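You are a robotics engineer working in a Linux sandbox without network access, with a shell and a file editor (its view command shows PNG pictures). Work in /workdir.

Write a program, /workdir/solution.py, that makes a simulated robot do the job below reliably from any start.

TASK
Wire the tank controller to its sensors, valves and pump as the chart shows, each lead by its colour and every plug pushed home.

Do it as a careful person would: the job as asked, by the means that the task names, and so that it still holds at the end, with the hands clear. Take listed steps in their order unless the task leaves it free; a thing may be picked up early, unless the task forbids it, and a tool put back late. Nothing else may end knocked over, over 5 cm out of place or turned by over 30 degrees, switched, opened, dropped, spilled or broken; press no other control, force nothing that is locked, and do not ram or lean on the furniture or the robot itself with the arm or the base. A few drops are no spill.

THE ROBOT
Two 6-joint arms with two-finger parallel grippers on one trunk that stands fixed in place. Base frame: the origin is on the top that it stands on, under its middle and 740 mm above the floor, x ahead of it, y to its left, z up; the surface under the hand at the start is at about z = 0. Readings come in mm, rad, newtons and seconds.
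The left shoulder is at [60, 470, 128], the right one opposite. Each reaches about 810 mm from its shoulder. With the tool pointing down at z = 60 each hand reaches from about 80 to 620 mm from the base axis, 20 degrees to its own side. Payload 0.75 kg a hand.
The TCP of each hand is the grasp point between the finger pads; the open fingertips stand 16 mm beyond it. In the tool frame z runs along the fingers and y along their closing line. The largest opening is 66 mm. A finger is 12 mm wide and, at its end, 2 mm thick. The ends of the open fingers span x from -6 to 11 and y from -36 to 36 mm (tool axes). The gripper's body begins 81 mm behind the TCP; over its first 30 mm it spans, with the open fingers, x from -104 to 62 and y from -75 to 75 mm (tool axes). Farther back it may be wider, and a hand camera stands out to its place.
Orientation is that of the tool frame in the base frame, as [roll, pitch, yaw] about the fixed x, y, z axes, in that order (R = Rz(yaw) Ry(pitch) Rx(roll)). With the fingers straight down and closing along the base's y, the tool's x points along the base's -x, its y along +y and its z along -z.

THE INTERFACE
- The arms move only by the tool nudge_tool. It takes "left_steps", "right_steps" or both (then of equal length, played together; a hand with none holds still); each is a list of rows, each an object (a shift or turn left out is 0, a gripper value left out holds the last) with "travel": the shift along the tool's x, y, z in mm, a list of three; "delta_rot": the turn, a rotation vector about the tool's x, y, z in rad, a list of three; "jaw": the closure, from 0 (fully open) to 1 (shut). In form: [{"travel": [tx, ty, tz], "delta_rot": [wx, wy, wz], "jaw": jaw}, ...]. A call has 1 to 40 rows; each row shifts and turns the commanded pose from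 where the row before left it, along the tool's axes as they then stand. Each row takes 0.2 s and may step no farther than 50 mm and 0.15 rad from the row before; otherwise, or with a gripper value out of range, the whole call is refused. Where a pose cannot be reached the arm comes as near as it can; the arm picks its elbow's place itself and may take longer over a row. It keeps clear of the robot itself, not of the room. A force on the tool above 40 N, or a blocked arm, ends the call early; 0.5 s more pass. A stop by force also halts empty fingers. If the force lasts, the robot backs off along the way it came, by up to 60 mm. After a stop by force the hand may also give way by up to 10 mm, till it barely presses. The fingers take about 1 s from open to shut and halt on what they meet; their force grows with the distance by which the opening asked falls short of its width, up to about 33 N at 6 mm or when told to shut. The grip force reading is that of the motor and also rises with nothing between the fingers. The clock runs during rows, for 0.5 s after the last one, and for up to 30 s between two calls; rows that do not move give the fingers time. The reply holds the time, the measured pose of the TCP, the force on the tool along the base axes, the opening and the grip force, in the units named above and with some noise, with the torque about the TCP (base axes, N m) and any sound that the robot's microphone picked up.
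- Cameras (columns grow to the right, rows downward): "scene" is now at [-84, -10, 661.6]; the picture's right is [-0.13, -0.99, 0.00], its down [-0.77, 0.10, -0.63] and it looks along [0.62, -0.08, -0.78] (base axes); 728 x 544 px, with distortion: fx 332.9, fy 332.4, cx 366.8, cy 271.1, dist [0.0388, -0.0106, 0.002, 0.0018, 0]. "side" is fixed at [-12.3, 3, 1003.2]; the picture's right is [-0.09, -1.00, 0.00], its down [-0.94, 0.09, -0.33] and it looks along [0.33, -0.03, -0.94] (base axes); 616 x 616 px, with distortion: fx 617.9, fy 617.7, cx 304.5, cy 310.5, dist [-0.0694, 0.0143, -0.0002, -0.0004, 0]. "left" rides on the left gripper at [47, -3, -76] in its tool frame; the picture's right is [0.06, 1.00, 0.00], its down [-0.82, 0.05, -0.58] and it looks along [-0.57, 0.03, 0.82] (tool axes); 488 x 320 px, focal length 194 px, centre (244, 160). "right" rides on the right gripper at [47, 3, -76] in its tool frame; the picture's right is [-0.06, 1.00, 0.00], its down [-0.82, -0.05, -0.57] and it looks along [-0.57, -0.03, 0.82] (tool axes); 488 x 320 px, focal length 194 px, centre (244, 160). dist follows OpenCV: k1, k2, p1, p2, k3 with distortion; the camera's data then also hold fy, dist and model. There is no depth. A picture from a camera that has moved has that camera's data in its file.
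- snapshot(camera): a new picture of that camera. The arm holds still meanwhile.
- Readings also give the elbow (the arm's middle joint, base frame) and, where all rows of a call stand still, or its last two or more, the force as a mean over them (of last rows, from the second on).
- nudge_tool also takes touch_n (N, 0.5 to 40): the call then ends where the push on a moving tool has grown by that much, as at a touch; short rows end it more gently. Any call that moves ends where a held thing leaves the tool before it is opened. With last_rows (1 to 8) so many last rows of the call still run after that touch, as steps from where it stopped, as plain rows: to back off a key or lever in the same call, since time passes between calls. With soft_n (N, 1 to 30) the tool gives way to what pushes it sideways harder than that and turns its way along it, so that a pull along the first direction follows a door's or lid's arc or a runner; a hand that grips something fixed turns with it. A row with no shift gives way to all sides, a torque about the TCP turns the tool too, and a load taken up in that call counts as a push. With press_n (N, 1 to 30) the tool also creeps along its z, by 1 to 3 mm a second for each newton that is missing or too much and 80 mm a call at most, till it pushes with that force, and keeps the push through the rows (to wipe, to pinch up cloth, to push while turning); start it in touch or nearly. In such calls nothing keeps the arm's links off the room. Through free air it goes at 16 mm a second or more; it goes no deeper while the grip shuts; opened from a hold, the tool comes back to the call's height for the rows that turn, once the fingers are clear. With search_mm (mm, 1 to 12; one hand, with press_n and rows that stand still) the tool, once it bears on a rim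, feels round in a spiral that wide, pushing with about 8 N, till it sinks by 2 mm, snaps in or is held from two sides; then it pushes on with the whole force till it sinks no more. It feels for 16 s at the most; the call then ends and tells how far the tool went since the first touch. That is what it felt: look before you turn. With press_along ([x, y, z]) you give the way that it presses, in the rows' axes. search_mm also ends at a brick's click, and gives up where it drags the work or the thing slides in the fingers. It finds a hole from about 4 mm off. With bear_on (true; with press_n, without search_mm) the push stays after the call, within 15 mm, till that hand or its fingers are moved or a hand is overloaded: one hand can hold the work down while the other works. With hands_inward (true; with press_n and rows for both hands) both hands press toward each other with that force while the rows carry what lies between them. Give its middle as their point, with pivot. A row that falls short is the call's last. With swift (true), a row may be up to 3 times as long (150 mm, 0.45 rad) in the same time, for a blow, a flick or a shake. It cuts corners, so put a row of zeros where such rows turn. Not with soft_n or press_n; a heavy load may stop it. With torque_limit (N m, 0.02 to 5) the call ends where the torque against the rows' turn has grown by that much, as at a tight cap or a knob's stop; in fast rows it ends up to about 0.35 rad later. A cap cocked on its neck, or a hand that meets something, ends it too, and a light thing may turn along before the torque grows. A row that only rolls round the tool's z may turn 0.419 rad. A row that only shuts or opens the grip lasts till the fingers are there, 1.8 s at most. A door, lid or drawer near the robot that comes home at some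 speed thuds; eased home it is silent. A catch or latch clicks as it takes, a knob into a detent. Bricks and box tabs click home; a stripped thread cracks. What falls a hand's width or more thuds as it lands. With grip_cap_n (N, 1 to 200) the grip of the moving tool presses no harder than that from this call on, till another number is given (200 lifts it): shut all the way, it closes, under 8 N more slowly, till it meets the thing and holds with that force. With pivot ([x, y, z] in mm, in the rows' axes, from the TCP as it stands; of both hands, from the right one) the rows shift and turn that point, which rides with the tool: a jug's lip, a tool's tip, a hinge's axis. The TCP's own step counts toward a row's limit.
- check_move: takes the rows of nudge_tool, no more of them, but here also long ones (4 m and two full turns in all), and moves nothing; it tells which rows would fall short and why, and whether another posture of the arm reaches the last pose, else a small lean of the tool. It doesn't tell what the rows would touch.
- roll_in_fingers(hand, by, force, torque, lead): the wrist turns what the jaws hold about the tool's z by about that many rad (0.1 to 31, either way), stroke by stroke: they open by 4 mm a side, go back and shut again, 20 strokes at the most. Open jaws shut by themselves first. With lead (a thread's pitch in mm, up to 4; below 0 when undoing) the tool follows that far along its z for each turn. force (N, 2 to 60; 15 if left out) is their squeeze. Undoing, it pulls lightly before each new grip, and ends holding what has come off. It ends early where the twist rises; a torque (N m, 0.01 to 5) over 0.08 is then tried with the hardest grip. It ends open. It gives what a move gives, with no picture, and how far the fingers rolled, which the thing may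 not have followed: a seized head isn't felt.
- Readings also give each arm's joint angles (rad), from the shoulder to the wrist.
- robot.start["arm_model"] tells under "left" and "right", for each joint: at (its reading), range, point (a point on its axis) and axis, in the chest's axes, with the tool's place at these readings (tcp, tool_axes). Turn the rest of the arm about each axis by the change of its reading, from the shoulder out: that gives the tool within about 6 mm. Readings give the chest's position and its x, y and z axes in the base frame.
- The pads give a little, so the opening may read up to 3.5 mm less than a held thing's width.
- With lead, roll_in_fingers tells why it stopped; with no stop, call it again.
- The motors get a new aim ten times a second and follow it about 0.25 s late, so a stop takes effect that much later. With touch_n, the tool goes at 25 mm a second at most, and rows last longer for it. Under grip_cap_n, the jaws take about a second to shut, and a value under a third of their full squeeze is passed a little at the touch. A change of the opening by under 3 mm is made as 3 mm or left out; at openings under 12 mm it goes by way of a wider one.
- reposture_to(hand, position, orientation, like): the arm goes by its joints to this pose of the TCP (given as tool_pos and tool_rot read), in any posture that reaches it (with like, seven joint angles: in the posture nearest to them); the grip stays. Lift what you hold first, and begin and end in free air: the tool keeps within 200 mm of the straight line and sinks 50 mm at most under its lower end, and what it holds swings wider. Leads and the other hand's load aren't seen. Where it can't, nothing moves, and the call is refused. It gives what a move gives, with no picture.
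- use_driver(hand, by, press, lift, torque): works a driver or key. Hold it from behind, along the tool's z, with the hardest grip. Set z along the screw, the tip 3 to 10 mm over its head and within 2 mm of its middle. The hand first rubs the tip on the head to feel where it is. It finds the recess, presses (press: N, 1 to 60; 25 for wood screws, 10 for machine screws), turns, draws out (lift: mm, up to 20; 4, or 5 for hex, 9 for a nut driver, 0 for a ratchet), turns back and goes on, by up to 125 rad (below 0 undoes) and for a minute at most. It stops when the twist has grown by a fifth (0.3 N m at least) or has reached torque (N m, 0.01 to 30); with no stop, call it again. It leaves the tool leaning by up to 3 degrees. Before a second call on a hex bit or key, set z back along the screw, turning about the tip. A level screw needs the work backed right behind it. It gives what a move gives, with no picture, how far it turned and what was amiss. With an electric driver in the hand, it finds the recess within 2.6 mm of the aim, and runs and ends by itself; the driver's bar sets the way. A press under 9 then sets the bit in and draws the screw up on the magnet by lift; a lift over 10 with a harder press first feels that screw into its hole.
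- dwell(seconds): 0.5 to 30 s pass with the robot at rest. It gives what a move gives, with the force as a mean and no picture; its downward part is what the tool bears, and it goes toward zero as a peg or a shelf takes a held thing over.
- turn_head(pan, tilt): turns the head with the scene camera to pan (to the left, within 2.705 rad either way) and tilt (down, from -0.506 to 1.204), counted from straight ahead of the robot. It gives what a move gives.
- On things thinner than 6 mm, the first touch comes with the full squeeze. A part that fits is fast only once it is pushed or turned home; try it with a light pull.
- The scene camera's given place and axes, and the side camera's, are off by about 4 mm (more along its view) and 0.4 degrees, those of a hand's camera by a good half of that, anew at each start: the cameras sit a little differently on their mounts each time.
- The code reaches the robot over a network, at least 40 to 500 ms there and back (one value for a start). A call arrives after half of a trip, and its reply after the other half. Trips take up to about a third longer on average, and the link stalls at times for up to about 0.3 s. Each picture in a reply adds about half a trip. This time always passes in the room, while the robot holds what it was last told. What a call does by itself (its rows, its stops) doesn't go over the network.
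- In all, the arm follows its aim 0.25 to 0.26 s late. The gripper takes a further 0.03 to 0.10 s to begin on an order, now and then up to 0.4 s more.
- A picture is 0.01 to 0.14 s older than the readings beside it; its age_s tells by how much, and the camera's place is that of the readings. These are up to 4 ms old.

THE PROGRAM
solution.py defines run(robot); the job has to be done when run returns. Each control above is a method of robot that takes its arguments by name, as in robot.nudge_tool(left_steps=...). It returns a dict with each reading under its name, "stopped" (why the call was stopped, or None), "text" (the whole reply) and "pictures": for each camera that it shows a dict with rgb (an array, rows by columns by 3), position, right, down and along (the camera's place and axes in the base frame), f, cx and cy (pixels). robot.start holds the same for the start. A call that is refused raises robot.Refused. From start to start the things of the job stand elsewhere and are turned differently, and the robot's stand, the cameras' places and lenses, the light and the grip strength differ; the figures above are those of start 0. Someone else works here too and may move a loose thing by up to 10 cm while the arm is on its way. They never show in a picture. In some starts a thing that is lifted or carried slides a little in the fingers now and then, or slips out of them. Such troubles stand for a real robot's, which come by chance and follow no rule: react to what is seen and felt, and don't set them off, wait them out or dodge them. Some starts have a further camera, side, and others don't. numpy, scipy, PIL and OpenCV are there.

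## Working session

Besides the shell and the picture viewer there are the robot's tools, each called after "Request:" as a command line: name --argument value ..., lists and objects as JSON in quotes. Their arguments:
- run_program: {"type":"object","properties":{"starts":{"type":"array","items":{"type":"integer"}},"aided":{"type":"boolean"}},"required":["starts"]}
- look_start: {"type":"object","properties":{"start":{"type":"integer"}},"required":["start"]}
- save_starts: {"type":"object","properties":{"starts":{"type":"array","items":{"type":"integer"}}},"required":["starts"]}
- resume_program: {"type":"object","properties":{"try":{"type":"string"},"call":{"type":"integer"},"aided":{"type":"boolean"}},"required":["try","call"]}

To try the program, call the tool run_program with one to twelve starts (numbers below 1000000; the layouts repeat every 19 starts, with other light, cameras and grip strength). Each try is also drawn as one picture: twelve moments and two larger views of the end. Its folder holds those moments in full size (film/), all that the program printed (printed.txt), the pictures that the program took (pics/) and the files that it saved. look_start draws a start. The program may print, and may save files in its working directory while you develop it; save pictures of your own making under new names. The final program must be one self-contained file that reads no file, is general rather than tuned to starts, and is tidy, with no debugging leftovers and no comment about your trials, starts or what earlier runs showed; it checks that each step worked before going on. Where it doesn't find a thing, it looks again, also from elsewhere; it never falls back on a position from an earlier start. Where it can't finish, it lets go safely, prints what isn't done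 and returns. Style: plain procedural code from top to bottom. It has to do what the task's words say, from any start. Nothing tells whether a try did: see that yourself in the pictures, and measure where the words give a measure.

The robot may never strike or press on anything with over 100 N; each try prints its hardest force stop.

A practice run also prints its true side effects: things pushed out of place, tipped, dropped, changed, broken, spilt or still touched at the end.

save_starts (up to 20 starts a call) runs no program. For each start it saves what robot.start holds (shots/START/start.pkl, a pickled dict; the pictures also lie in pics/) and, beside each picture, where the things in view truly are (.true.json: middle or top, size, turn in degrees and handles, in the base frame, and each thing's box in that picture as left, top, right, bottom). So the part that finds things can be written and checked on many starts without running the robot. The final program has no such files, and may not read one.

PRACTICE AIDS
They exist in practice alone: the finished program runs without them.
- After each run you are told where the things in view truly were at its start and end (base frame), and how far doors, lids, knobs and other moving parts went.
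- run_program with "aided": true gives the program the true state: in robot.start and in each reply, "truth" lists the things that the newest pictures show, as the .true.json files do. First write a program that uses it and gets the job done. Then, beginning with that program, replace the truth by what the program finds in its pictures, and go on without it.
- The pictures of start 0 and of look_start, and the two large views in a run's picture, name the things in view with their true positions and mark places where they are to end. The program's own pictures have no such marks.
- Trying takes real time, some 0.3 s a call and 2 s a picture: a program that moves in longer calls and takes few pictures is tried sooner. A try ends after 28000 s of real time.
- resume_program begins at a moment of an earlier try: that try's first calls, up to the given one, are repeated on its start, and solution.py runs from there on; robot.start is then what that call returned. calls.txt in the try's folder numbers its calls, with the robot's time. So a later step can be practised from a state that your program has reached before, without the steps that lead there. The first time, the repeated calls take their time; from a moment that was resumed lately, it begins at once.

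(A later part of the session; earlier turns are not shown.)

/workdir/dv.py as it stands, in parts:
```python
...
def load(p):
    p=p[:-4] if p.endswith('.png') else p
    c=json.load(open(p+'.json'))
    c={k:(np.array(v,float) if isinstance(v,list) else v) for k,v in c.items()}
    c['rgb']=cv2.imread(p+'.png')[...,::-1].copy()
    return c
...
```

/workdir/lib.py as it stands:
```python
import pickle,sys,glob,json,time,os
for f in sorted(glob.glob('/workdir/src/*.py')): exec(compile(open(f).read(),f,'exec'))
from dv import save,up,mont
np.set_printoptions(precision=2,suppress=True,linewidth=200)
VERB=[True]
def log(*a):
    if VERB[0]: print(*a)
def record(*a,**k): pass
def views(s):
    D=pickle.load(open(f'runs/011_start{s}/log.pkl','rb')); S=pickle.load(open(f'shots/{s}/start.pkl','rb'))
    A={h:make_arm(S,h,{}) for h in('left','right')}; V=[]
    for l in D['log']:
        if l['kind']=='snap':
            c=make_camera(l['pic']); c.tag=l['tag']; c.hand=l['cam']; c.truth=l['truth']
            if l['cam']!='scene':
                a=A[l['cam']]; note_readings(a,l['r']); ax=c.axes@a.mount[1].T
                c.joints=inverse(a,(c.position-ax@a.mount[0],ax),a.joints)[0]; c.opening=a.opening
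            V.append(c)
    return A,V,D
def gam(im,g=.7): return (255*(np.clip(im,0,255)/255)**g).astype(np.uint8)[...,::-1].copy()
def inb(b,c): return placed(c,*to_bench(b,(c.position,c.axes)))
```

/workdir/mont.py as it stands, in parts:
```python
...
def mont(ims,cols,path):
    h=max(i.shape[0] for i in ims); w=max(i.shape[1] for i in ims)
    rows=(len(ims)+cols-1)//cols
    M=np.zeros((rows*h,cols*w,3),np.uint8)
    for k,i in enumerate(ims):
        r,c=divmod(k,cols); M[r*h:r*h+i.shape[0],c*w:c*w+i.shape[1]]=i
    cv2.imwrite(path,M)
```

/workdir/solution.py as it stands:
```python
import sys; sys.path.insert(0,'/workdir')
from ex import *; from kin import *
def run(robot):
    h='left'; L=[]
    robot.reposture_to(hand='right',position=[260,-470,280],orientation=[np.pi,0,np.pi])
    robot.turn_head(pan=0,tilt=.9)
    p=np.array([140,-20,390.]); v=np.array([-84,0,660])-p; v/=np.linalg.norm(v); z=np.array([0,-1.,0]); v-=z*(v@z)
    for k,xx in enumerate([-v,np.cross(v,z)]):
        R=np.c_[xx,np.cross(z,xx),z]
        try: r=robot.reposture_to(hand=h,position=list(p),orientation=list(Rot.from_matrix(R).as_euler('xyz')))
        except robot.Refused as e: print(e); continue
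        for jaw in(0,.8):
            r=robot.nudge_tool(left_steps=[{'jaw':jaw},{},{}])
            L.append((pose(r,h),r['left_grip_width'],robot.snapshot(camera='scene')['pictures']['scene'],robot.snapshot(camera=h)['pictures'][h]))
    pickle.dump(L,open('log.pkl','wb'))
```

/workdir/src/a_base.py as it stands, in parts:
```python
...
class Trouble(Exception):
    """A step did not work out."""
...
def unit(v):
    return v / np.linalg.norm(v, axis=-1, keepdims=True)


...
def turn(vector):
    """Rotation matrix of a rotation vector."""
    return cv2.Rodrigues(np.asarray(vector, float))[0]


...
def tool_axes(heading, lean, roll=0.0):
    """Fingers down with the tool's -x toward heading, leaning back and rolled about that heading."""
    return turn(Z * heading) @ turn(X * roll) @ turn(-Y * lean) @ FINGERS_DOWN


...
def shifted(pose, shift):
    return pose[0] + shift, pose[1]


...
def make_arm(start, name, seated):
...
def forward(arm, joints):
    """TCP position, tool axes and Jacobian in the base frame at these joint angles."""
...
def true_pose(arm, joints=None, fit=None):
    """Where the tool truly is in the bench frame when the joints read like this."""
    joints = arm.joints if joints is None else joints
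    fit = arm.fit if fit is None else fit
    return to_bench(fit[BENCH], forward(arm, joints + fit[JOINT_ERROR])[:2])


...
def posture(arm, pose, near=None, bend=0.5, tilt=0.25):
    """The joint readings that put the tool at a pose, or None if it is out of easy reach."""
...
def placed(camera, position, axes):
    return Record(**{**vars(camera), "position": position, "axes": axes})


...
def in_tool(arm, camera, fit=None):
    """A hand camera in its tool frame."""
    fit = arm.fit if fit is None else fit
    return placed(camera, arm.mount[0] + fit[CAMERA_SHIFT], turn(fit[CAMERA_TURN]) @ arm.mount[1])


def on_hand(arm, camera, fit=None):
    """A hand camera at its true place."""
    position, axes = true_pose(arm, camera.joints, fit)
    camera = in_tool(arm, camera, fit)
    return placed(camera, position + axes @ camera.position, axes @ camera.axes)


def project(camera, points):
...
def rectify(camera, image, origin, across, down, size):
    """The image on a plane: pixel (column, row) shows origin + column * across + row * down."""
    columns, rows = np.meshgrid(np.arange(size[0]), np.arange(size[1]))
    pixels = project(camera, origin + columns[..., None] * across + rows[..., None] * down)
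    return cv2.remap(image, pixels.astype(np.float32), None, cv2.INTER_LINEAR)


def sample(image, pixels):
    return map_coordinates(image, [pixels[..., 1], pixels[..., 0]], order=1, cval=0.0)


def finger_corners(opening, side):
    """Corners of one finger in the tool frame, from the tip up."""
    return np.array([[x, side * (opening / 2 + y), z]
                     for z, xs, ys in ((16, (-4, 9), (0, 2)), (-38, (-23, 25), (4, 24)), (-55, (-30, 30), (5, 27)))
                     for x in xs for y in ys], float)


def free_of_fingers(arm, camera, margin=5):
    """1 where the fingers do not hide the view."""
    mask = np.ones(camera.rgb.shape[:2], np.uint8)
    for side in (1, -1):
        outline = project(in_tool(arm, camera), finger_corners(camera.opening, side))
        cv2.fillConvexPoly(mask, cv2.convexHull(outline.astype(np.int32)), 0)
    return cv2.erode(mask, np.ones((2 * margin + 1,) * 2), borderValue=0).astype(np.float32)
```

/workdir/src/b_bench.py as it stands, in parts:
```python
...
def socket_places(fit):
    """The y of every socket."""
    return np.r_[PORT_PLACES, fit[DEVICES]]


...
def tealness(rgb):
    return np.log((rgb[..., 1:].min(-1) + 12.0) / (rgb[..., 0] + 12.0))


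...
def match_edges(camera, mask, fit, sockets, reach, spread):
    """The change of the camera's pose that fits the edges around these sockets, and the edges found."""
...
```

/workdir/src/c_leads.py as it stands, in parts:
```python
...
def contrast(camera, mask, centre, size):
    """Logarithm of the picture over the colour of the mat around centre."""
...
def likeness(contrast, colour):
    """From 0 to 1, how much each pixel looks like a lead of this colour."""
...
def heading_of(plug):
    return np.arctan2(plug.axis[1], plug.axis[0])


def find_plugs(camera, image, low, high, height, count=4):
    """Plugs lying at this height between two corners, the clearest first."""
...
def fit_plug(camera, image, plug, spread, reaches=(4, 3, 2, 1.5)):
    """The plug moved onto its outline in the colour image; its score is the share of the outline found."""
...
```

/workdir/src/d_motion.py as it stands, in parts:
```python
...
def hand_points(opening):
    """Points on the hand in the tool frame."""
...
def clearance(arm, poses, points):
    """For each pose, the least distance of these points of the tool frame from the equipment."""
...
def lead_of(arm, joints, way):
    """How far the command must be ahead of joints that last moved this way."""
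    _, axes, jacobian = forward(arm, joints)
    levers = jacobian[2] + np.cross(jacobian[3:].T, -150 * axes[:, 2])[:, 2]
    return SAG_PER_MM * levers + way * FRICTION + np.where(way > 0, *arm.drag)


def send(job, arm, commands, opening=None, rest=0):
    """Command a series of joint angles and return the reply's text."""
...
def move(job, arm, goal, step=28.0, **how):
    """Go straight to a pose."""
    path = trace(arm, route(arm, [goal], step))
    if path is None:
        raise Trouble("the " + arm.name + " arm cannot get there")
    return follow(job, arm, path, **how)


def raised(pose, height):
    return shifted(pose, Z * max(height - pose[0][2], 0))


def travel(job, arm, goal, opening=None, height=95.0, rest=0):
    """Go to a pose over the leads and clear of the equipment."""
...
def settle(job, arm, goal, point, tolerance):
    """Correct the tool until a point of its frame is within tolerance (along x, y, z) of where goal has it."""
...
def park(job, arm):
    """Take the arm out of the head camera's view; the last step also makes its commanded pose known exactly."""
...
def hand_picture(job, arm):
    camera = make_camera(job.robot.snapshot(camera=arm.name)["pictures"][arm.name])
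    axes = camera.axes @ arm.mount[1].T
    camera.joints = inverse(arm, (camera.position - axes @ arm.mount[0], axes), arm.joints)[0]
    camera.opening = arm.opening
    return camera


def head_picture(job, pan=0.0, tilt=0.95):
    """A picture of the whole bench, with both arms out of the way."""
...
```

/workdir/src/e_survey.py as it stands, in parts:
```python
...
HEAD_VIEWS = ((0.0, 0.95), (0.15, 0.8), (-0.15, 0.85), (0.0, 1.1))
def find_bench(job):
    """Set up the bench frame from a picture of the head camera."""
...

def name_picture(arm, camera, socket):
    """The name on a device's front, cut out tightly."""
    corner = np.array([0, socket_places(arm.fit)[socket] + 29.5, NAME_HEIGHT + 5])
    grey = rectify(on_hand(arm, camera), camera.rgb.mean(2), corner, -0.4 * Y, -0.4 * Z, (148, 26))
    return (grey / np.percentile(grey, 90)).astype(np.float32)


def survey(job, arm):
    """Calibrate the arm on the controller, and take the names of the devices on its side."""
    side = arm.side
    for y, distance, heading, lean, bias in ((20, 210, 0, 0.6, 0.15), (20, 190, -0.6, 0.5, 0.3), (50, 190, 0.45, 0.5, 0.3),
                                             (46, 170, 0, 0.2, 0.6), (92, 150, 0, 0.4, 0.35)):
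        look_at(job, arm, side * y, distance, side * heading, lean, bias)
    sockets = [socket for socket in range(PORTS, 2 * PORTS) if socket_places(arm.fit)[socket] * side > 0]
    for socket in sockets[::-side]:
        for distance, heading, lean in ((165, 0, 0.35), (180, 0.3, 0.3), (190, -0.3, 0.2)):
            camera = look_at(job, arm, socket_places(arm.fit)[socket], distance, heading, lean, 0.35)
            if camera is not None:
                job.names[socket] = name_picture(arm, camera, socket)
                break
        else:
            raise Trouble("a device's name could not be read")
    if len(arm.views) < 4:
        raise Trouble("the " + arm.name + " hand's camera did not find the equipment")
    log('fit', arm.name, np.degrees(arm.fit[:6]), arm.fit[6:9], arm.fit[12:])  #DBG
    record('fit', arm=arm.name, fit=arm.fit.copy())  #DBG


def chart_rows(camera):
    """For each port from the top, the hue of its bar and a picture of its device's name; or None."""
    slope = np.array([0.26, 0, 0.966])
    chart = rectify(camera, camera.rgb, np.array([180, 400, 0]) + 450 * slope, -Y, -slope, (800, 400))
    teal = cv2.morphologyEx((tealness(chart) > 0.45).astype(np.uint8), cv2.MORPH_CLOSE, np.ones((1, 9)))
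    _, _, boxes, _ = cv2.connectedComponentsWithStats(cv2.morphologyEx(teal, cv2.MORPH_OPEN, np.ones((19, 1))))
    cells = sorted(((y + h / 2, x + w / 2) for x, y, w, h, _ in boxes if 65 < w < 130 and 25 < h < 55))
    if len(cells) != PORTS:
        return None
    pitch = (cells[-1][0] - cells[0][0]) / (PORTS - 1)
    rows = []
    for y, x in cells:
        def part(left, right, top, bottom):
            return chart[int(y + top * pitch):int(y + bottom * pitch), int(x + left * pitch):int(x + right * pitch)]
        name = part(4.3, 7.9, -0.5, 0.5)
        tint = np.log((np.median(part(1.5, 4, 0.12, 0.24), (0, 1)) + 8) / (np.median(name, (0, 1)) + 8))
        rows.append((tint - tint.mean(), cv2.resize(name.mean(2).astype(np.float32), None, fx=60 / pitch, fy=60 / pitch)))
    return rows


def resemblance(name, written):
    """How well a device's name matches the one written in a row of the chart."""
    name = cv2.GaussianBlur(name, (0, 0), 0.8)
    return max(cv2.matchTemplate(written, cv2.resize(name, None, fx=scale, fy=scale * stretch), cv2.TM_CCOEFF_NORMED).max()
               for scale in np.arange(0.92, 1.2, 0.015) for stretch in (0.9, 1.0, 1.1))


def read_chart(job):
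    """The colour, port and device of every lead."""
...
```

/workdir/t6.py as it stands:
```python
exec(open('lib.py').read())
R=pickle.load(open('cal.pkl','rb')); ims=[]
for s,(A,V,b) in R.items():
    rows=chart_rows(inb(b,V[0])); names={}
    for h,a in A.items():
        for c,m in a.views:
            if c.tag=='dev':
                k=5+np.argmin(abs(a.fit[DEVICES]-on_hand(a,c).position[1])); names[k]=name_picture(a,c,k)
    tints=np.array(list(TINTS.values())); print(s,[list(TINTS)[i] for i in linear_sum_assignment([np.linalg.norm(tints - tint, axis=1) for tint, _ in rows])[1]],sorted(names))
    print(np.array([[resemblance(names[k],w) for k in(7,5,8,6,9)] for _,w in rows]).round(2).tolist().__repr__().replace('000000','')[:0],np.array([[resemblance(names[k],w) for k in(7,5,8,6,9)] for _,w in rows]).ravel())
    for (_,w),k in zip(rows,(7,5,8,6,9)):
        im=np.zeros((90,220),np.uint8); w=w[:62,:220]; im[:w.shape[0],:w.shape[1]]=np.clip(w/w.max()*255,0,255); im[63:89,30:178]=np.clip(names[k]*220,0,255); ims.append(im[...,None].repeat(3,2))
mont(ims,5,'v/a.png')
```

View /workdir/v/a.png

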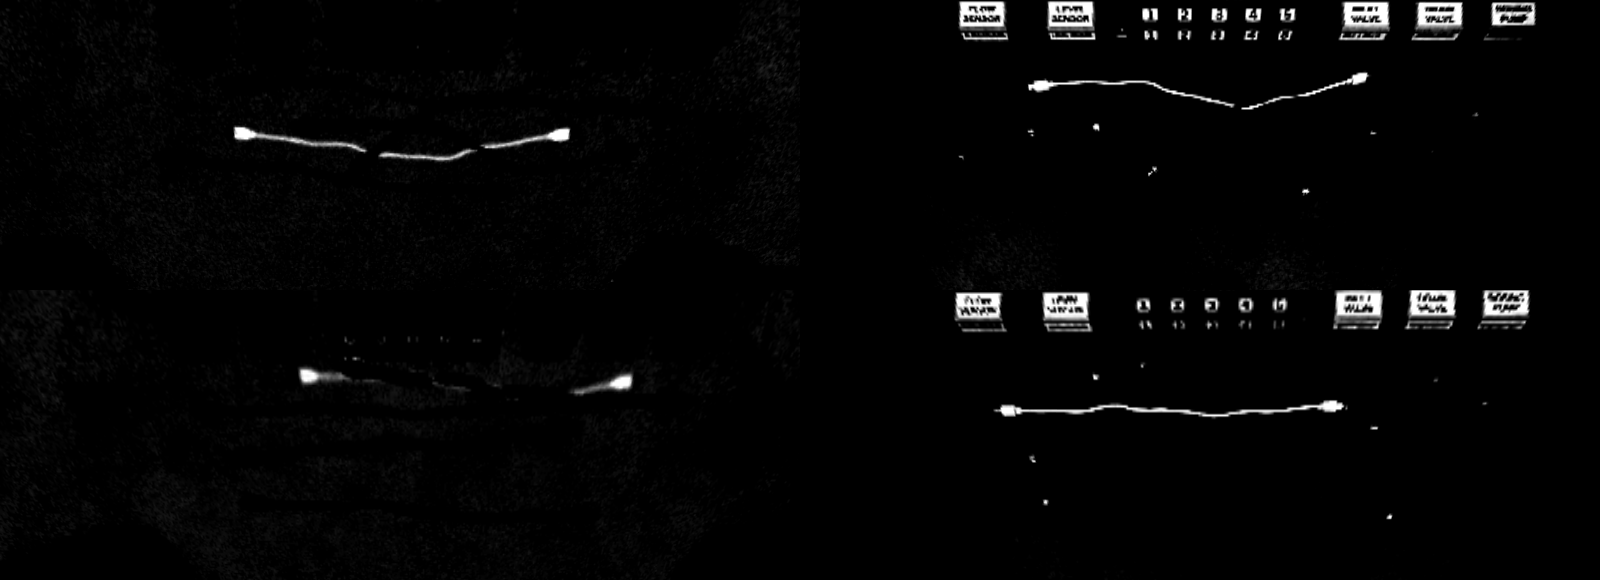

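```bash
cd /workdir; cat > t7.py <<'E'
exec(open('lib.py').read())
R=pickle.load(open('cal.pkl','rb')); ims=[]
for s,(A,V,b) in R.items():
    camera=inb(b,V[0]); slope = np.array([0.26, 0, 0.966])
    chart = rectify(camera, camera.rgb, np.array([180, 400, 0]) + 450 * slope, -Y, -slope, (800, 400))
    t=tealness(chart); t-=np.median(t)
    ims.append(cv2.resize(np.hstack([gam(chart),np.clip(t*255,0,255).astype(np.uint8)[...,None].repeat(3,2)]),None,fx=.45,fy=.45))
    print(s,np.median(tealness(chart)),np.percentile(t,[95,97,99]))
mont(ims,2,'v/a.png')
E
python3 t7.py
```

```text
3 -0.01967276559870478 [0.33 0.61 0.74]
10 -0.15082288973458366 [0.4  0.7  0.86]
11 -0.06342182643749607 [0.33 0.59 0.78]
12 -0.2597532969267707 [0.37 0.57 0.76]
13 -0.08526465165468815 [0.36 0.67 0.82]
16 -0.052798185566970766 [0.31 0.59 0.78]
```

View /workdir/v/a.png

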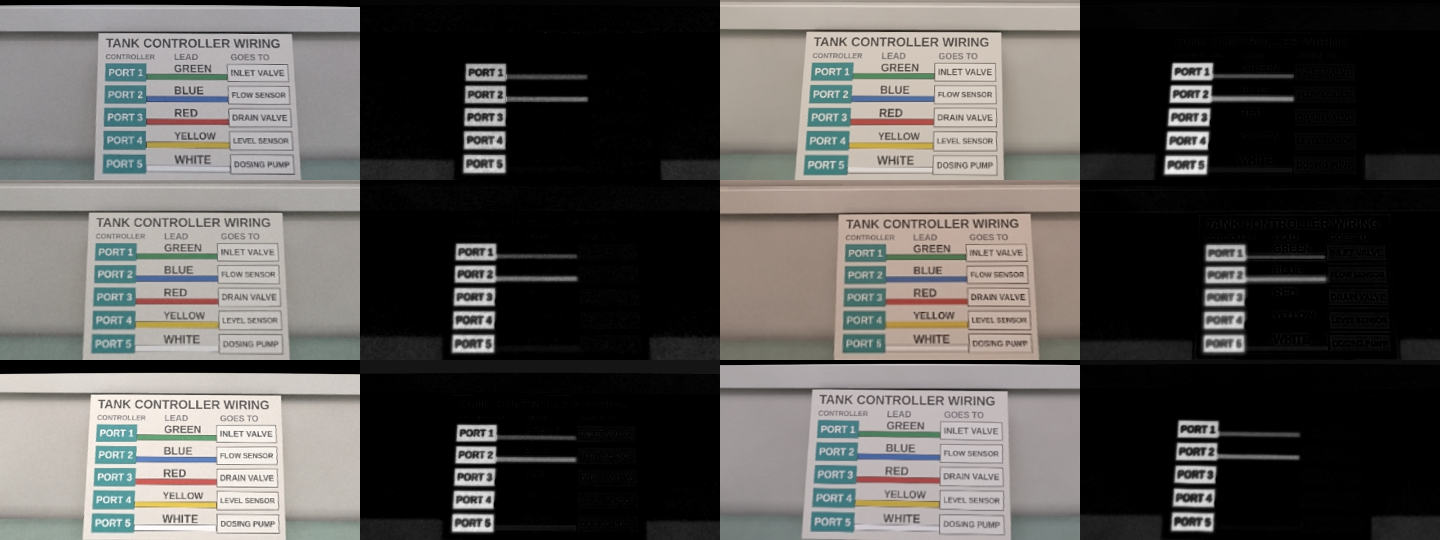

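```bash
cd /workdir; python3 - <<'E'
p='src/e_survey.py'; s=open(p).read()
old=s[s.index("    slope = np.array([0.26, 0, 0.966])"):s.index("    cells = sorted(")]
new='''    slope = turn(0.45 * Y) @ Z
    chart = rectify(camera, camera.rgb, np.array([130, 400, 0]) + 460 * slope, -Y, -slope, (800, 440))
    teal = (tealness(chart) - np.median(tealness(chart)) > 0.4).astype(np.uint8)
    cv2.drawContours(teal, cv2.findContours(teal, cv2.RETR_EXTERNAL, cv2.CHAIN_APPROX_SIMPLE)[0], -1, 1, -1)
    teal = cv2.morphologyEx(cv2.morphologyEx(teal, cv2.MORPH_CLOSE, np.ones((1, 21))), cv2.MORPH_OPEN, np.ones((21, 1)))
    boxes = cv2.connectedComponentsWithStats(teal)[2]
'''
s=s.replace(old,new); open(p,'w').write(s)
E
python3 t6.py
```

```text
3 ['green', 'blue', 'red', 'yellow', 'white'] [np.int64(5), np.int64(6), np.int64(7), np.int64(8), np.int64(9)]
 [0.93 0.51 0.74 0.54 0.57 0.56 0.92 0.63 0.78 0.65 0.73 0.6  0.92 0.59 0.67 0.56 0.76 0.6  0.89 0.64 0.57 0.66 0.65 0.65 0.91]
10 ['green', 'blue', 'red', 'yellow', 'white'] [np.int64(5), np.int64(6), np.int64(7), np.int64(8), np.int64(9)]
 [0.52 0.46 0.6  0.49 0.27 0.39 0.82 0.67 0.72 0.39 0.44 0.58 0.81 0.57 0.39 0.41 0.71 0.65 0.82 0.39 0.41 0.63 0.64 0.63 0.47]
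11 ['green', 'blue', 'red', 'yellow', 'white'] [np.int64(5), np.int64(6), np.int64(7), np.int64(8), np.int64(9)]
 [0.91 0.51 0.71 0.58 0.54 0.62 0.7  0.66 0.78 0.65 0.75 0.54 0.92 0.6  0.65 0.61 0.6  0.65 0.85 0.66 0.61 0.58 0.72 0.69 0.92]
12 ['green', 'blue', 'red', 'yellow', 'white'] [np.int64(5), np.int64(6), np.int64(7), np.int64(8), np.int64(9)]
 [0.9  0.53 0.71 0.57 0.57 0.64 0.87 0.68 0.76 0.7  0.76 0.62 0.85 0.61 0.68 0.65 0.74 0.7  0.85 0.71 0.62 0.66 0.69 0.67 0.88]
13 ['green', 'blue', 'red', 'yellow', 'white'] [np.int64(5), np.int64(6), np.int64(7), np.int64(8), np.int64(9)]
 [0.85 0.51 0.71 0.54 0.53 0.6  0.82 0.66 0.7  0.68 0.73 0.58 0.83 0.55 0.62 0.63 0.7  0.67 0.79 0.64 0.59 0.61 0.68 0.62 0.86]
16 ['green', 'blue', 'red', 'yellow', 'white'] [np.int64(5), np.int64(6), np.int64(7), np.int64(8), np.int64(9)]
 [0.9  0.51 0.7  0.53 0.53 0.63 0.85 0.67 0.73 0.67 0.72 0.63 0.91 0.59 0.63 0.6  0.74 0.63 0.8  0.65 0.56 0.68 0.69 0.64 0.88]
```

View /workdir/v/a.png

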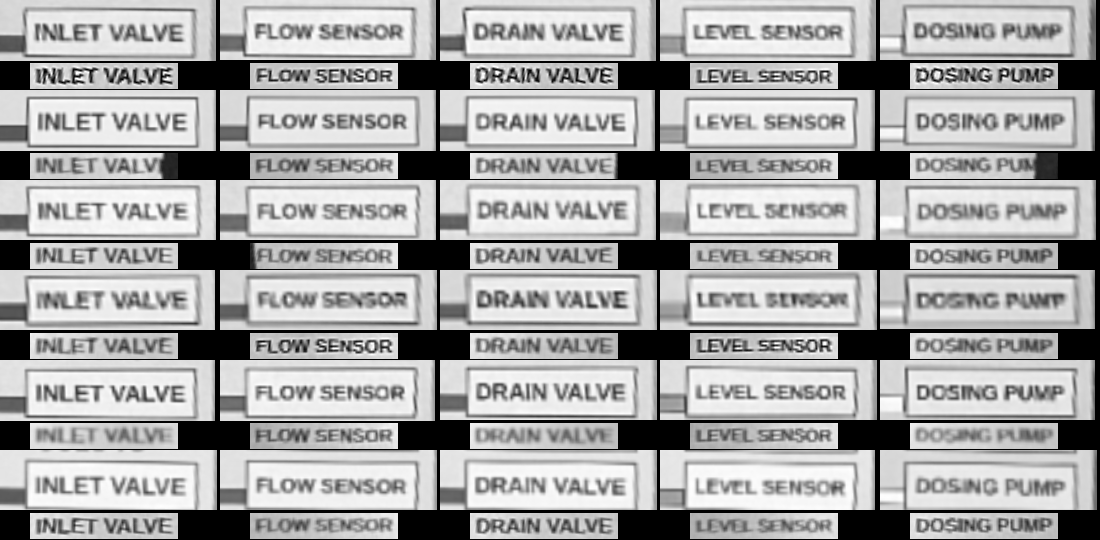

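```bash
cd /workdir; python3 - <<'E'
p='src/e_survey.py'; s=open(p).read()
old=s[s.index("def name_picture"):s.index("def survey(")]
new='''def ink(grey):
    """Writing without the shading of its ground."""
    grey = np.log(grey.astype(np.float32) + 10)
    return cv2.GaussianBlur(grey, (0, 0), 0.8) - cv2.GaussianBlur(grey, (0, 0), sigmaX=7, sigmaY=0.8)


def name_picture(arm, camera, socket):
    """The name on a device's front, cut out tightly; None if a finger hides it."""
    corner = np.array([0, socket_places(arm.fit)[socket] + 29.5, NAME_HEIGHT + 5])
    grey, free = (rectify(on_hand(arm, camera), image, corner, -0.4 * Y, -0.4 * Z, (148, 26))
                  for image in (camera.rgb.mean(2), free_of_fingers(arm, camera, 1)))
    return ink(grey) if free.min() > 0.9 else None


'''
s=s.replace(old,new)
s=s.replace('''heading, lean, 0.35)
            if camera is not None:
                job.names[socket] = name_picture(arm, camera, socket)
                break''','''heading, lean, 0.22)
            job.names[socket] = None if camera is None else name_picture(arm, camera, socket)
            if job.names[socket] is not None:
                break''')
s=s.replace("((165, 0, 0.35), (180, 0.3, 0.3), (190, -0.3, 0.2))","((165, 0, 0.45), (180, 0.3, 0.4), (190, -0.3, 0.3))")
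s=s.replace("cv2.resize(name.mean(2).astype(np.float32), None, fx=60 / pitch, fy=60 / pitch)","ink(cv2.resize(name.mean(2), None, fx=60 / pitch, fy=60 / pitch))")
s=s.replace("    name = cv2.GaussianBlur(name, (0, 0), 0.8)\n","")
open(p,'w').write(s)
E
cat > src/f_pick.py <<'E'


# ---------------------------------------------------------------- picking up a plug

PAD_MIDDLE, FINGER_END = 2.5, 16.0
LEAN = 0.26
HELD_WIDTH = 13.6
USUAL_HOLD = Record(centre=np.array([PAD_MIDDLE, 0, 10.0]), axis=tool_axes(0, LEAN).T @ X)

# Ways to take a plug, with what speaks against each: lean, roll, place along the plug, opening,
# height of the fingertips over the mat, and half a turn of the hand.
GRASPS = [Record(lean=lean, roll=roll, along=along, opening=opening, floor=floor, flip=flip, cost=sum(costs))
          for (lean, roll, along, opening, floor, flip), costs in (
              zip(*choice) for choice in product(
                  ((LEAN, 0), (0.17, 1), (0.4, 1.5), (0.0, 6)), ((0, 0), (0.15, 1), (-0.15, 1), (0.3, 3), (-0.3, 3)),
                  ((0, 0), (-4, 0.7), (3, 1.5), (13, 8), (-16, 9)), ((28, 0), (21, 0.8)), ((0, 0), (3.5, 2)),
                  ((0, 0), (np.pi, 10))))]


def backed_off(pose, distance):
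    return shifted(pose, -distance * pose[1][:, 2])


def grasp_pose(plug, grasp):
    """The tool's pose for a grasp, or None if the pads would not reach down to the plug's axis."""
    axes = tool_axes(heading_of(plug) + grasp.flip, grasp.lean, grasp.roll)
    tips = np.concatenate([finger_corners(grasp.opening, side)[:4] for side in (1, -1)]) - [PAD_MIDDLE, 0, FINGER_END]
    overlap = min((plug.centre[2] - grasp.floor + (tips @ axes[2]).min()) / -axes[2, 2], 7)
    if overlap < 1.5:
        return None
    return plug.centre + grasp.along * plug.axis - axes @ [PAD_MIDDLE, 0, FINGER_END - overlap], axes


def crowding(plug, grasp, clutter):
    """How much of other leads lies where the fingers come down and close."""
    if clutter is None:
        return 0
    across = np.linspace(BARREL_RADIUS + 2, grasp.opening / 2 + 4, 5)
    spots = np.array([(grasp.along + u, side * v, 0) for u in (-8, -4, 0, 4, 8) for v in across for side in (1, -1)])
    covered = clutter(spots @ turn(Z * heading_of(plug)).T + plug.centre * [1, 1, 0] + 2.5 * Z).reshape(-1, 2)
    sides = np.minimum(covered.mean(0) * 6, 1)
    return sides.sum() * (2 if grasp.floor else 5) + 12 * sides.min()


def plan_grasp(arm, plug, clutter=None, tried=()):
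    """The best grasp that the arm can make, or None."""
    crowd = {}
    for grasp in GRASPS:
        key = grasp.along, grasp.opening, grasp.floor
        crowd[key] = crowd[key] if key in crowd else crowding(plug, grasp, clutter) + 4 * tried.count(key)
    reachable = {}
    for cost, grasp in sorted(((g.cost + crowd[g.along, g.opening, g.floor], g) for g in GRASPS), key=lambda c: c[0]):
        pose, key = grasp_pose(plug, grasp), (grasp.lean, grasp.roll, grasp.flip)
        if pose is None:
            continue
        poses = [backed_off(pose, distance) for distance in (0, 15, 35, 90)]
        if key not in reachable:
            reachable[key] = posture(arm, poses[0]) is not None and posture(arm, poses[-1]) is not None
        if reachable[key] and clearance(arm, poses, hand_points(grasp.opening)).min() > 3.5:
            return Record(**{**vars(grasp), "cost": cost, "pose": pose})
    return None


def clutter_around(camera, shades, mask, plug):
    """A function that tells for points whether the picture shows anything of a lead there but this plug."""
    leads = np.max([likeness(shades, colour) for colour in TINTS], 0) * mask
    ring = [unit(np.cross(plug.axis, Z)) * np.cos(a) + Z * np.sin(a) for a in np.arange(8) * np.pi / 4]
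    body = np.array([plug.centre + u * plug.axis + r * way for way in ring
                     for u, r in ((BOOT_END - 4, 5), (-BARREL_END, 8.5), (COLLAR_END, 8.5), (PIN_END, 3))])
    cv2.fillConvexPoly(leads, cv2.convexHull(project(camera, body).round().astype(np.int32)), 0)
    return lambda points: (sample(leads, project(camera, points)) > 0.45) * (points[:, 0] < -2)


def look_at_plug(job, arm, colour, plug, reach):
    """The plug near its expected place as the hand camera sees it, and the clutter around it."""
    picture = hand_picture(job, arm)
    camera, mask = on_hand(arm, picture), free_of_fingers(arm, picture, 1)
    shades = contrast(camera, mask, plug.centre, 70)
    image = likeness(shades, colour) * mask
    height = max(plug.centre[2], BARREL_RADIUS)
    found = [other for other in find_plugs(camera, image, plug.centre[:2] - reach, plug.centre[:2] + reach, height)
             if other.score > 0.45]
    record('plug', arm=arm.name, camera=picture, fit=arm.fit.copy(), colour=colour, expected=plug, found=found)  #DBG
    if not found:
        raise Trouble("the " + colour + " plug is not where it was")
    plug = min(found, key=lambda other: np.linalg.norm(other.centre - plug.centre) - 100 * other.score)
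    rough = plug  #DBG
    plug = fit_plug(camera, image, plug, np.array([10, 10, 0.8, 0.03, 0.03, 0.3]))
    log('  seen', colour, plug.centre, round(np.degrees(heading_of(plug)), 1), 'rough %.2f fit %.2f' % (rough.score, plug.score), 'tilt %.1f' % np.degrees(plug.axis[2]))  #DBG
    return plug, clutter_around(camera, shades, mask, plug)


def pick_up(job, arm, colour, plug, tried):
    """Look at the plug from above, close in, take it and lift it."""
    clutter = None
    for distance, reach in ((90, 70), (35, 25), (0, 0)):
        grasp = plan_grasp(arm, plug, clutter, tried)
        if grasp is None:
            raise Trouble("the " + colour + " plug cannot be taken where it lies")
        log('  grasp', {k: round(float(v), 2) for k, v in vars(grasp).items() if k != 'pose'})  #DBG
        if distance:
            travel(job, arm, backed_off(grasp.pose, distance), WIDEST if distance > 50 else grasp.opening, 0 if clutter else 95)
            plug, clutter = look_at_plug(job, arm, colour, plug, reach)
    tried.append((grasp.along, grasp.opening, grasp.floor))
    above = backed_off(grasp.pose, 16)
    travel(job, arm, above, grasp.opening, 0)
    settle(job, arm, above, FINGER_END * Z, [1.5, 1.5, 3])
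    move(job, arm, backed_off(grasp.pose, 0 if grasp.floor else -1), step=6, free=False)
    position, axes = true_pose(arm)
    log('  down', (position - grasp.pose[0]).round(1))  #DBG
    send(job, arm, [], 0, rest=1)
    arm.holding = Record(centre=axes.T @ (plug.centre - position) * [1, 0, 1], axis=unit(axes.T @ plug.axis * [1, 0, 1]))
    record('grasp', arm=arm.name, plug=plug, grasp=grasp, holding=arm.holding, pose=(position, axes), after=true_pose(arm))  #DBG
    move(job, arm, backed_off(grasp.pose, 40))
    log('  holding', arm.opening, arm.holding.centre, round(np.degrees(np.arcsin(arm.holding.axis[2])), 1))  #DBG
    if arm.opening < 4:
        raise Trouble("the " + colour + " plug was missed")
    return grasp


def let_go(job, arm, opening=26.0):
    """Open the fingers where they are and draw them back."""
    send(job, arm, [], opening, rest=1)
    arm.holding = None
    move(job, arm, backed_off(true_pose(arm), 45))


def lay_down_pose(arm, spot, heading):
    """The tool's pose that lays the held plug on the mat."""
    hold = arm.holding
    flip = np.pi * (hold.axis[0] > 0)
    axes = tool_axes(heading + flip, np.clip(np.arctan(-hold.axis[2] / hold.axis[0]), -0.1, 0.45))
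    position = np.r_[spot, BARREL_RADIUS + 0.5] - axes @ hold.centre
    return raised((position, axes), FINGER_END + 2)


def lay_down(job, arm, spots):
    """Lay the held plug on the first of these spots that the arm can get to."""
    for spot, heading in spots:
        pose = lay_down_pose(arm, spot, heading)
        poses = [pose, backed_off(pose, 45)]
        if all(posture(arm, each) is not None for each in poses) and clearance(arm, poses, hand_points(26)).min() > 6:
            log('  lay down', spot, heading)  #DBG
            travel(job, arm, poses[1], height=70)
            move(job, arm, pose, step=12, free=False)
            let_go(job, arm)
            return
    raise Trouble("there is no room to lay the plug down")
E
cat > src/g_insert.py <<'E'


# ---------------------------------------------------------------- pushing a plug home

PIN_LENGTH = PIN_END - COLLAR_END


def socket_place(arm, socket):
    return np.array([0, socket_places(arm.fit)[socket], SOCKET_HEIGHT])


def home_pose(hold, place, roll):
    """The tool's pose with the held plug home in the socket at this place."""
    axes = tool_axes(0, np.arctan2(hold.axis[2], -hold.axis[0]), roll)
    axes = turn(np.cross(axes @ hold.axis, X)) @ axes
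    return place - COLLAR_END * X - axes @ hold.centre, axes


def plan_insertion(arm, hold, socket):
    """The roll about the plug's axis with which the arm can push it home, or None."""
    place = socket_place(arm, socket)
    toward = np.sign(place[1] + arm.fit[BENCH][1] - arm.points[0, 1])
    if hold.axis[0] > -0.8:
        return None
    for roll, bend in ((0, 0.9), (0.15, 0.9), (0.3, 0.8), (0.42, 0.6)):
        home = home_pose(hold, place, toward * roll)
        if (all(posture(arm, shifted(home, -back * X), bend=bend) is not None for back in (0, 60))
                and clearance(arm, [home], hand_points(22))[0] > 2.5):
            return toward * roll
    return None


def plug_in_hand(arm, picture, colour):
    """Where the plug sits between the fingers, in the tool frame."""
    camera = in_tool(arm, picture)
    shades = contrast(on_hand(arm, picture), free_of_fingers(arm, picture), true_pose(arm)[0] - 30 * X, 80)
    image = likeness(shades, colour)
    hold = fit_plug(camera, image, arm.holding, np.array([4, 0.7, 0.7, 0.01, 0.05, 0.01]), (6, 4, 3, 2, 1.5))
    log('  in hand', hold.centre, 'lean %.1f yaw %.1f score %.2f' % (np.degrees(np.arcsin(hold.axis[2])), np.degrees(hold.axis[1]), hold.score))  #DBG
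    return hold


def socket_in_view(arm, picture, socket):
    """Where the arm has to aim for the socket, going by a picture taken just in front of it."""
    camera = on_hand(arm, picture)
    match = match_edges(camera, free_of_fingers(arm, picture, 2), arm.fit, [socket], 6, np.array([1.2] * 3 + [0.004] * 3))
    place = socket_place(arm, socket)
    seen = camera.position + turn(-match.change[3:]) @ (place - camera.position - match.change[:3])
    log('  socket', (seen - place).round(1), len(match.pixels), round(match.share, 2))  #DBG
    return seen if match.share > 0.6 and len(match.pixels) > 15 else place


def depth(arm, place):
    """How far the pin's end is past the front face."""
    position, axes = true_pose(arm)
    return (position + axes @ (arm.holding.centre + PIN_END * arm.holding.axis) - place)[0]


def press(job, arm, start, end, forces):
    """Push along x with these forces in turn, while the joints go from start to end; tells whether it snapped.

    The joints are soft, so each is commanded ahead by its share of the load over its stiffness.
    """
    give = forward(arm, start)[2][:3].T @ (turn(Z * arm.fit[BENCH][2]) @ X) / STIFFNESS
    lead = lead_of(arm, start, arm.way)
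    text = send(job, arm, [start + min(force / 24, 1) * (end - start) + lead + force * give for force in forces])
    log('  press', forces, arm.force, [line for line in text.split('\n') if 'heard' in line])  #DBG
    return "snap" in text


def relax(job, arm):
    """Take the load off the tool where it stands."""
    send(job, arm, [arm.joints + lead_of(arm, arm.joints, 0 * arm.way)])


def push_home(job, arm, home, place):
    """From just before the socket, enter it and push; tells whether the plug is home."""
    move(job, arm, shifted(home, (1.5 - PIN_LENGTH) * X), step=2.5, free=False)
    start, end = arm.joints, posture(arm, home, arm.joints, bend=0.1)
    def rep(tag):  #DBG
        p, a = true_pose(arm)  #DBG
        log('   ', tag, (p + a @ (arm.holding.centre + PIN_END * arm.holding.axis) - place).round(1))  #DBG
    rep('entry')  #DBG
    snapped = press(job, arm, start, end, [4, 8, 12])
    rep('12N')  #DBG
    if not snapped and depth(arm, place) > 1.8:
        for forces in ([16, 19, 22, 25, 28, 28], [10, 20, 27, 34, 34], [10, 20, 29, 38, 38]):
            snapped = press(job, arm, start, end, forces)
            rep('push')  #DBG
            if snapped or depth(arm, place) < 2.5:
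                break
    relax(job, arm)
    rep('relaxed')  #DBG
    return snapped


def insert(job, arm, colour, socket):
    """Carry the held plug to the socket and push it home."""
    place, roll = socket_place(arm, socket), plan_insertion(arm, arm.holding, socket)
    travel(job, arm, shifted(home_pose(arm.holding, place, roll), -65 * X + 15 * Z), height=75)
    for _ in range(4):
        move(job, arm, shifted(home_pose(arm.holding, place, roll), -32 * X), step=14)
        if arm.opening < 4:
            raise Trouble("the " + colour + " plug slipped out")
        picture = hand_picture(job, arm)
        record('hold', arm=arm.name, camera=picture, fit=arm.fit.copy(), colour=colour, socket=socket, holding=arm.holding)  #DBG
        arm.holding = plug_in_hand(arm, picture, colour)
        place = socket_in_view(arm, picture, socket)
        home = home_pose(arm.holding, place, roll)
        move(job, arm, shifted(home, -(PIN_LENGTH + 9) * X), step=6)
        before = shifted(home, -(PIN_LENGTH + 3) * X)
        move(job, arm, before, step=3)
        settle(job, arm, before, arm.holding.centre + PIN_END * arm.holding.axis, [2, 0.7, 0.7])
        if push_home(job, arm, home, place):
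            record('home', arm=arm.name, camera=hand_picture(job, arm), fit=arm.fit.copy(), colour=colour, socket=socket, holding=arm.holding, place=place)  #DBG
            let_go(job, arm, 22)
            return
        log('  MISS')  #DBG
    raise Trouble("the " + colour + " plug does not go into its socket")
E
cat > src/h_job.py <<'E'


# ---------------------------------------------------------------- the job

def look_over(job, view=HEAD_VIEWS[0]):
    """A picture of the head camera with a colour image for every lead."""
    camera = head_picture(job, *view)
    shades = contrast(camera, np.ones(camera.rgb.shape[:2], np.float32), -150 * X, 250)
    camera.images = {colour: likeness(shades, colour) for colour in TINTS}
    record('scene', camera=placed(camera, camera.position, camera.axes), seated=dict(job.seated), bench=job.bench)  #DBG
    return camera


def loose_plugs(job, scene, colour):
    """The plugs of a lead that lie on the mat."""
    arm = job.arms[0]
    seated = [project(scene, socket_place(arm, socket) - COLLAR_END * X)
              for socket in job.seated if job.seated[socket] == colour]
    plugs = [plug for plug in find_plugs(scene, scene.images[colour], (-420, -720), (0, 720), BARREL_RADIUS)
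             if plug.score > 0.5 and all(np.linalg.norm(project(scene, plug.centre) - pixel) > 8 for pixel in seated)]
    return plugs[:2 - len(seated)]


def free_spots(job, scene, colour, plug, socket):
    """Places and headings to lay a plug down from which it can be taken to the socket, the best first."""
    others = np.max([image for name, image in scene.images.items() if name != colour], 0)
    room = 2 * distance_transform_edt(rectify(scene, others, np.array([-340, -640, 2.0]), 2 * X, 2 * Y, (170, 640)) < 0.35)
    anchors = [socket_place(job.arms[0], other)[:2] for other in job.seated if job.seated[other] == colour]
    spots = [np.array(spot, float) for spot in product(range(-280, -79, 20), range(-600, 601, 20))]
    spots = [spot for spot in spots if all(np.linalg.norm(spot - anchor) < 400 for anchor in anchors)]
    spots.sort(key=lambda spot: np.linalg.norm(spot - plug.centre[:2]) / 8
               - min(room[int(spot[1] + 640) // 2, int(spot[0] + 340) // 2], 40))
    takers = [arm for arm in job.arms if plan_insertion(arm, USUAL_HOLD, socket) is not None]
    for spot, heading in product(spots, heading_of(plug) + np.array([0, 0.6, -0.6])):
        pose = grasp_pose(Record(centre=np.r_[spot, BARREL_RADIUS], axis=turn(Z * heading) @ X), GRASPS[0])
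        if any(posture(arm, backed_off(pose, 90), bend=0.9) is not None for arm in takers):
            yield spot, heading


def choose_arm(job, plug, socket):
    """The arm that takes the plug best, preferring one that also reaches the socket."""
    choices = []
    for arm in job.arms:
        grasp, roll = plan_grasp(arm, plug), plan_insertion(arm, USUAL_HOLD, socket)
        if grasp is not None:
            away = abs(socket_place(arm, socket)[1] + job.bench[1] - arm.points[0, 1])
            choices.append((grasp.cost + (30 if roll is None else 10 * abs(roll)) + away / 100, arm))
    return min(choices, key=lambda choice: choice[0])[1] if choices else None


def put_away(job, arm):
    """Lay down whatever the arm may hold, just in front of where it is."""
    if arm.holding and arm.opening > 4:
        position, axes = true_pose(arm)
        heading = heading_of(Record(axis=axes @ arm.holding.axis))
        lay_down(job, arm, [(position[:2] * [0, 1] + [min(position[0], -90) - back, arm.side * aside], heading)
                            for aside in (0, 50, -50, 100) for back in (0, 40, 80)])
    arm.holding = None


def connect(job, colour, socket):
    """Put a loose plug of this colour into the socket."""
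    tried = []
    for attempt in range(7):
        scene = look_over(job)
        plugs = loose_plugs(job, scene, colour)
        log('connect', colour, socket, [(plug.centre.round(), round(np.degrees(heading_of(plug))), round(plug.score, 2)) for plug in plugs])  #DBG
        if not plugs:
            continue
        side = np.sign(socket_place(job.arms[0], socket)[1])
        plug = max(plugs, key=lambda plug: side * plug.centre[1])
        arm = choose_arm(job, plug, socket)
        if arm is None:
            log('NO ARM')  #DBG
            continue
        try:
            grasp = pick_up(job, arm, colour, plug, tried)
            if (abs(arm.opening - HELD_WIDTH) < 1.2 and abs(grasp.along) < 6
                    and plan_insertion(arm, arm.holding, socket) is not None):
                insert(job, arm, colour, socket)
                job.seated[socket] = colour
                return
            lay_down(job, arm, free_spots(job, scene, colour, plug, socket))
        except Trouble as trouble:
            log('TROUBLE', trouble)  #DBG
            put_away(job, arm)


def wire_up(job, wires):
    waiting = list(wires)
    while waiting:
        scene = look_over(job)
        wire = max(waiting, key=lambda wire: max([plug.centre[0] for plug in loose_plugs(job, scene, wire.colour)] + [-999]))
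        waiting.remove(wire)
        for socket in (wire.device, wire.port):
            connect(job, wire.colour, socket)


def run(robot):
    seated = {}
    job = Record(robot=robot, arms=[make_arm(robot.start, name, seated) for name in ("left", "right")],
                 bench=np.zeros(3), head=None, names={}, seated=seated)
    try:
        find_bench(job)
        for arm in job.arms:
            survey(job, arm)
            park(job, arm)
        wires = read_chart(job)
        wire_up(job, wires)
        look_over(job)
        log('seated', job.seated)  #DBG
    except Trouble as trouble:
        print("Not done:", trouble)
E
cat > build.py <<'E'
import glob,sys
src=''.join(open(f).read() for f in sorted(glob.glob('/workdir/src/*.py')))
if len(sys.argv)>1 and sys.argv[1]=='final':
    src=''.join(l for l in src.splitlines(True) if not l.rstrip().endswith('#DBG'))
else:
    src+='''

import pickle,traceback,time
np.set_printoptions(precision=1,suppress=True,linewidth=200)
REC=[]; ST=dict(t=0,truth=None); OUT=open('log.txt','w')
def log(*a): print('%6.1f'%ST['t'],*a,file=OUT,flush=True)
def record(kind,**k):
    if 'camera' in k: k['camera']=Record(**{n:v for n,v in vars(k['camera']).items() if n!='images'}); k['truth']=ST['truth']
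    REC.append(dict(kind=kind,t=ST['t'],**k))
class Proxy:
    def __init__(s,r): s.r=r; s.start=r.start; s.Refused=r.Refused
    def __getattr__(s,n):
        def call(**k):
            r=getattr(s.r,n)(**k); ST['t']=r.get('time_s',ST['t'])
            if r.get('truth'): ST['truth']=r['truth']
            x=[l for l in r.get('text','').split('\\n') if l and not l.startswith(('left_','right_','chest','head ','time'))]
            if x and n!='snapshot': log('   TEXT',x)
            return r
        return call
real_run=run
def run(robot):
    try: real_run(Proxy(robot))
    except Exception: log(traceback.format_exc()); print('EXCEPTION',traceback.format_exc()[-300:])
    finally: pickle.dump(dict(rec=REC,start={k:v for k,v in robot.start.items()}),open('rec.pkl','wb'))
'''
open('/workdir/solution.py','w').write(src)
print(len(src.splitlines()),'lines')
E
python3 build.py; python3 t6.py 2>&1 | tail -4; python3 -m pyflakes solution.py 2>&1 | head
```

```text
1288 lines
    return max(cv2.matchTemplate(written, cv2.resize(name, None, fx=scale, fy=scale * stretch), cv2.TM_CCOEFF_NORMED).max()
                                          ~~~~~~~~~~^^^^^^^^^^^^^^^^^^^^^^^^^^^^^^^^^^^^^^^^^^
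cv2.error: OpenCV(4.12.0) /io/opencv/modules/imgproc/src/resize.cpp:4208: error: (-215:Assertion failed) !ssize.empty() in function 'resize'
python3.13: No module named pyflakes
```

Request:
run_program --starts '[0,16,14]' --aided true

```text
start 0: the program ran to its end; ended at 432 s after 292 calls; force stops 2, the hardest at 40 N; side effects: tc white lead a is still touched; picture: runs/015_start0/film.png
truly, at the start (base frame, mm): blue lead middle [187.0, -55.0, 3.0]; blue plug middle [149.0, 188.0, 7.0], turned -178.0 degrees; blue plug middle [226.0, -299.0, 7.0], turned -177.0 degrees; yellow lead middle [309.0, -96.0, 4.0]; yellow plug middle [255.0, 143.0, 7.0], turned -173.0 degrees; yellow plug middle [375.0, -331.0, 7.0], turned -173.0 degrees; green lead middle [283.0, 17.0, 4.0]; green plug middle [278.0, 261.0, 7.0], turned -176.0 degrees; green plug middle [296.0, -226.0, 7.0], turned -174.0 degrees; red lead middle [335.0, -108.0, 3.0]; red plug middle [348.0, 136.0, 7.0], turned 170.0 degrees; red plug middle [333.0, -349.0, 7.0], turned -171.0 degrees; white lead middle [372.0, 38.0, 3.0]; white plug middle [377.0, 284.0, 7.0], turned 169.0 degrees; white plug middle [393.0, -206.0, 7.0], turned -176.0 degrees; wiring chart middle [634.0, -30.0, 187.0], turned -90.0 degrees
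truly, at the end (base frame, mm): blue lead middle [187.0, -55.0, 3.0]; blue plug middle [149.0, 188.0, 7.0], turned -178.0 degrees; blue plug middle [226.0, -299.0, 7.0], turned -177.0 degrees; yellow lead middle [308.0, -97.0, 4.0]; yellow plug middle [256.0, 144.0, 8.0], turned -167.0 degrees; yellow plug middle [376.0, -332.0, 8.0], turned 22.0 degrees; green lead middle [276.0, 14.0, 4.0]; green plug middle [279.0, 259.0, 7.0], turned -177.0 degrees; green plug middle [286.0, -229.0, 8.0], turned -164.0 degrees; red lead middle [335.0, -107.0, 3.0]; red plug middle [348.0, 137.0, 8.0], turned 1.0 degrees; red plug middle [344.0, -348.0, 8.0], turned -162.0 degrees; white lead middle [318.0, -237.0, 21.0]; white plug middle [405.0, -113.0, 39.0], turned 94.0 degrees; white plug middle [405.0, -420.0, 40.0], turned 90.0 degrees; wiring chart middle [634.0, -30.0, 187.0], turned -90.0 degrees
Not done: the right arm met something

start 16: the program ran to its end; ended at 2115 s after 1589 calls; force stops 19, the hardest at 46 N; side effects: none; picture: runs/015_start16/film.png
truly, at the start (base frame, mm): blue lead middle [148.0, 28.0, 3.0]; blue plug middle [153.0, 275.0, 7.0], turned 172.0 degrees; blue plug middle [142.0, -219.0, 7.0], turned 172.0 degrees; yellow lead middle [236.0, -32.0, 4.0]; yellow plug middle [331.0, 190.0, 7.0], turned -36.0 degrees; yellow plug middle [218.0, -272.0, 7.0], turned -175.0 degrees; green lead middle [209.0, 88.0, 3.0]; green plug middle [233.0, 334.0, 7.0], turned 173.0 degrees; green plug middle [185.0, -157.0, 7.0], turned 169.0 degrees; red lead middle [274.0, -3.0, 3.0]; red plug middle [271.0, 244.0, 7.0], turned 158.0 degrees; red plug middle [285.0, -250.0, 7.0], turned 169.0 degrees; white lead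 middle [293.0, 99.0, 3.0]; white plug middle [285.0, 346.0, 7.0], turned 172.0 degrees; white plug middle [297.0, -148.0, 7.0], turned 165.0 degrees; wiring chart middle [582.0, 61.0, 187.0], turned -91.0 degrees
truly, at the end (base frame, mm): blue lead middle [141.0, 28.0, 3.0]; blue plug middle [152.0, 275.0, 8.0], turned -5.0 degrees; blue plug middle [142.0, -219.0, 7.0], turned 179.0 degrees; yellow lead middle [214.0, 86.0, 6.0]; yellow plug middle [294.0, 283.0, 8.0], turned 80.0 degrees; yellow plug middle [224.0, -158.0, 8.0], turned 3.0 degrees; green lead middle [208.0, 42.0, 6.0]; green plug middle [236.0, 280.0, 8.0], turned 175.0 degrees; green plug middle [289.0, -127.0, 8.0], turned 129.0 degrees; red lead middle [280.0, 93.0, 6.0]; red plug middle [283.0, 91.0, 14.0], turned -168.0 degrees; red plug middle [239.0, 54.0, 13.0], turned -146.0 degrees; white lead middle [259.0, 141.0, 10.0]; white plug middle [262.0, 376.0, 8.0], turned 5.0 degrees; white plug middle [356.0, -12.0, 40.0], turned 105.0 degrees; rail stops carton middle [540.0, -586.0, 23.0], turned -87.0 degrees

start 14: the program ran to its end; ended at 3221 s after 2072 calls; force stops 36, the hardest at 45 N; side effects: none; picture: runs/015_start14/film.png
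truly, at the start (base frame, mm): blue lead middle [236.0, 143.0, 4.0]; blue plug middle [262.0, 386.0, 7.0], turned 173.0 degrees; blue plug middle [216.0, -100.0, 7.0], turned 160.0 degrees; yellow lead middle [222.0, 43.0, 3.0]; yellow plug middle [204.0, 289.0, 7.0], turned 171.0 degrees; yellow plug middle [253.0, -202.0, 7.0], turned -174.0 degrees; green lead middle [307.0, 45.0, 3.0]; green plug middle [311.0, 292.0, 7.0], turned 174.0 degrees; green plug middle [304.0, -201.0, 7.0], turned 171.0 degrees; red lead middle [326.0, -26.0, 3.0]; red plug middle [335.0, 221.0, 7.0], turned 166.0 degrees; red plug middle [318.0, -273.0, 7.0], turned 172.0 degrees; white lead middle [374.0, -39.0, 3.0]; white plug middle [389.0, 208.0, 7.0], turned 171.0 degrees; white plug middle [358.0, -285.0, 7.0], turned 168.0 degrees; wiring chart middle [635.0, 20.0, 187.0], turned -90.0 degrees
truly, at the end (base frame, mm): blue lead middle [232.0, 155.0, 6.0]; blue plug middle [389.0, 323.0, 8.0], turned 135.0 degrees; blue plug middle [133.0, -49.0, 8.0], turned -2.0 degrees; yellow lead middle [247.0, 239.0, 5.0]; yellow plug middle [351.0, 322.0, 8.0], turned -47.0 degrees; yellow plug middle [204.0, 53.0, 8.0], turned -82.0 degrees; green lead middle [276.0, -7.0, 4.0]; green plug middle [328.0, 149.0, 11.0], turned 70.0 degrees; green plug middle [378.0, -210.0, 8.0], turned 44.0 degrees; red lead middle [195.0, 56.0, 25.0]; red plug middle [284.0, 110.0, 11.0], turned -144.0 degrees; red plug middle [248.0, 121.0, 9.0], turned -20.0 degrees; white lead middle [276.0, 17.0, 12.0]; white plug middle [388.0, 143.0, 8.0], turned -82.0 degrees; white plug middle [404.0, -63.0, 40.0], turned 125.0 degrees; rail stops carton middle [590.0, -636.0, 23.0], turned -87.0 degrees
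```

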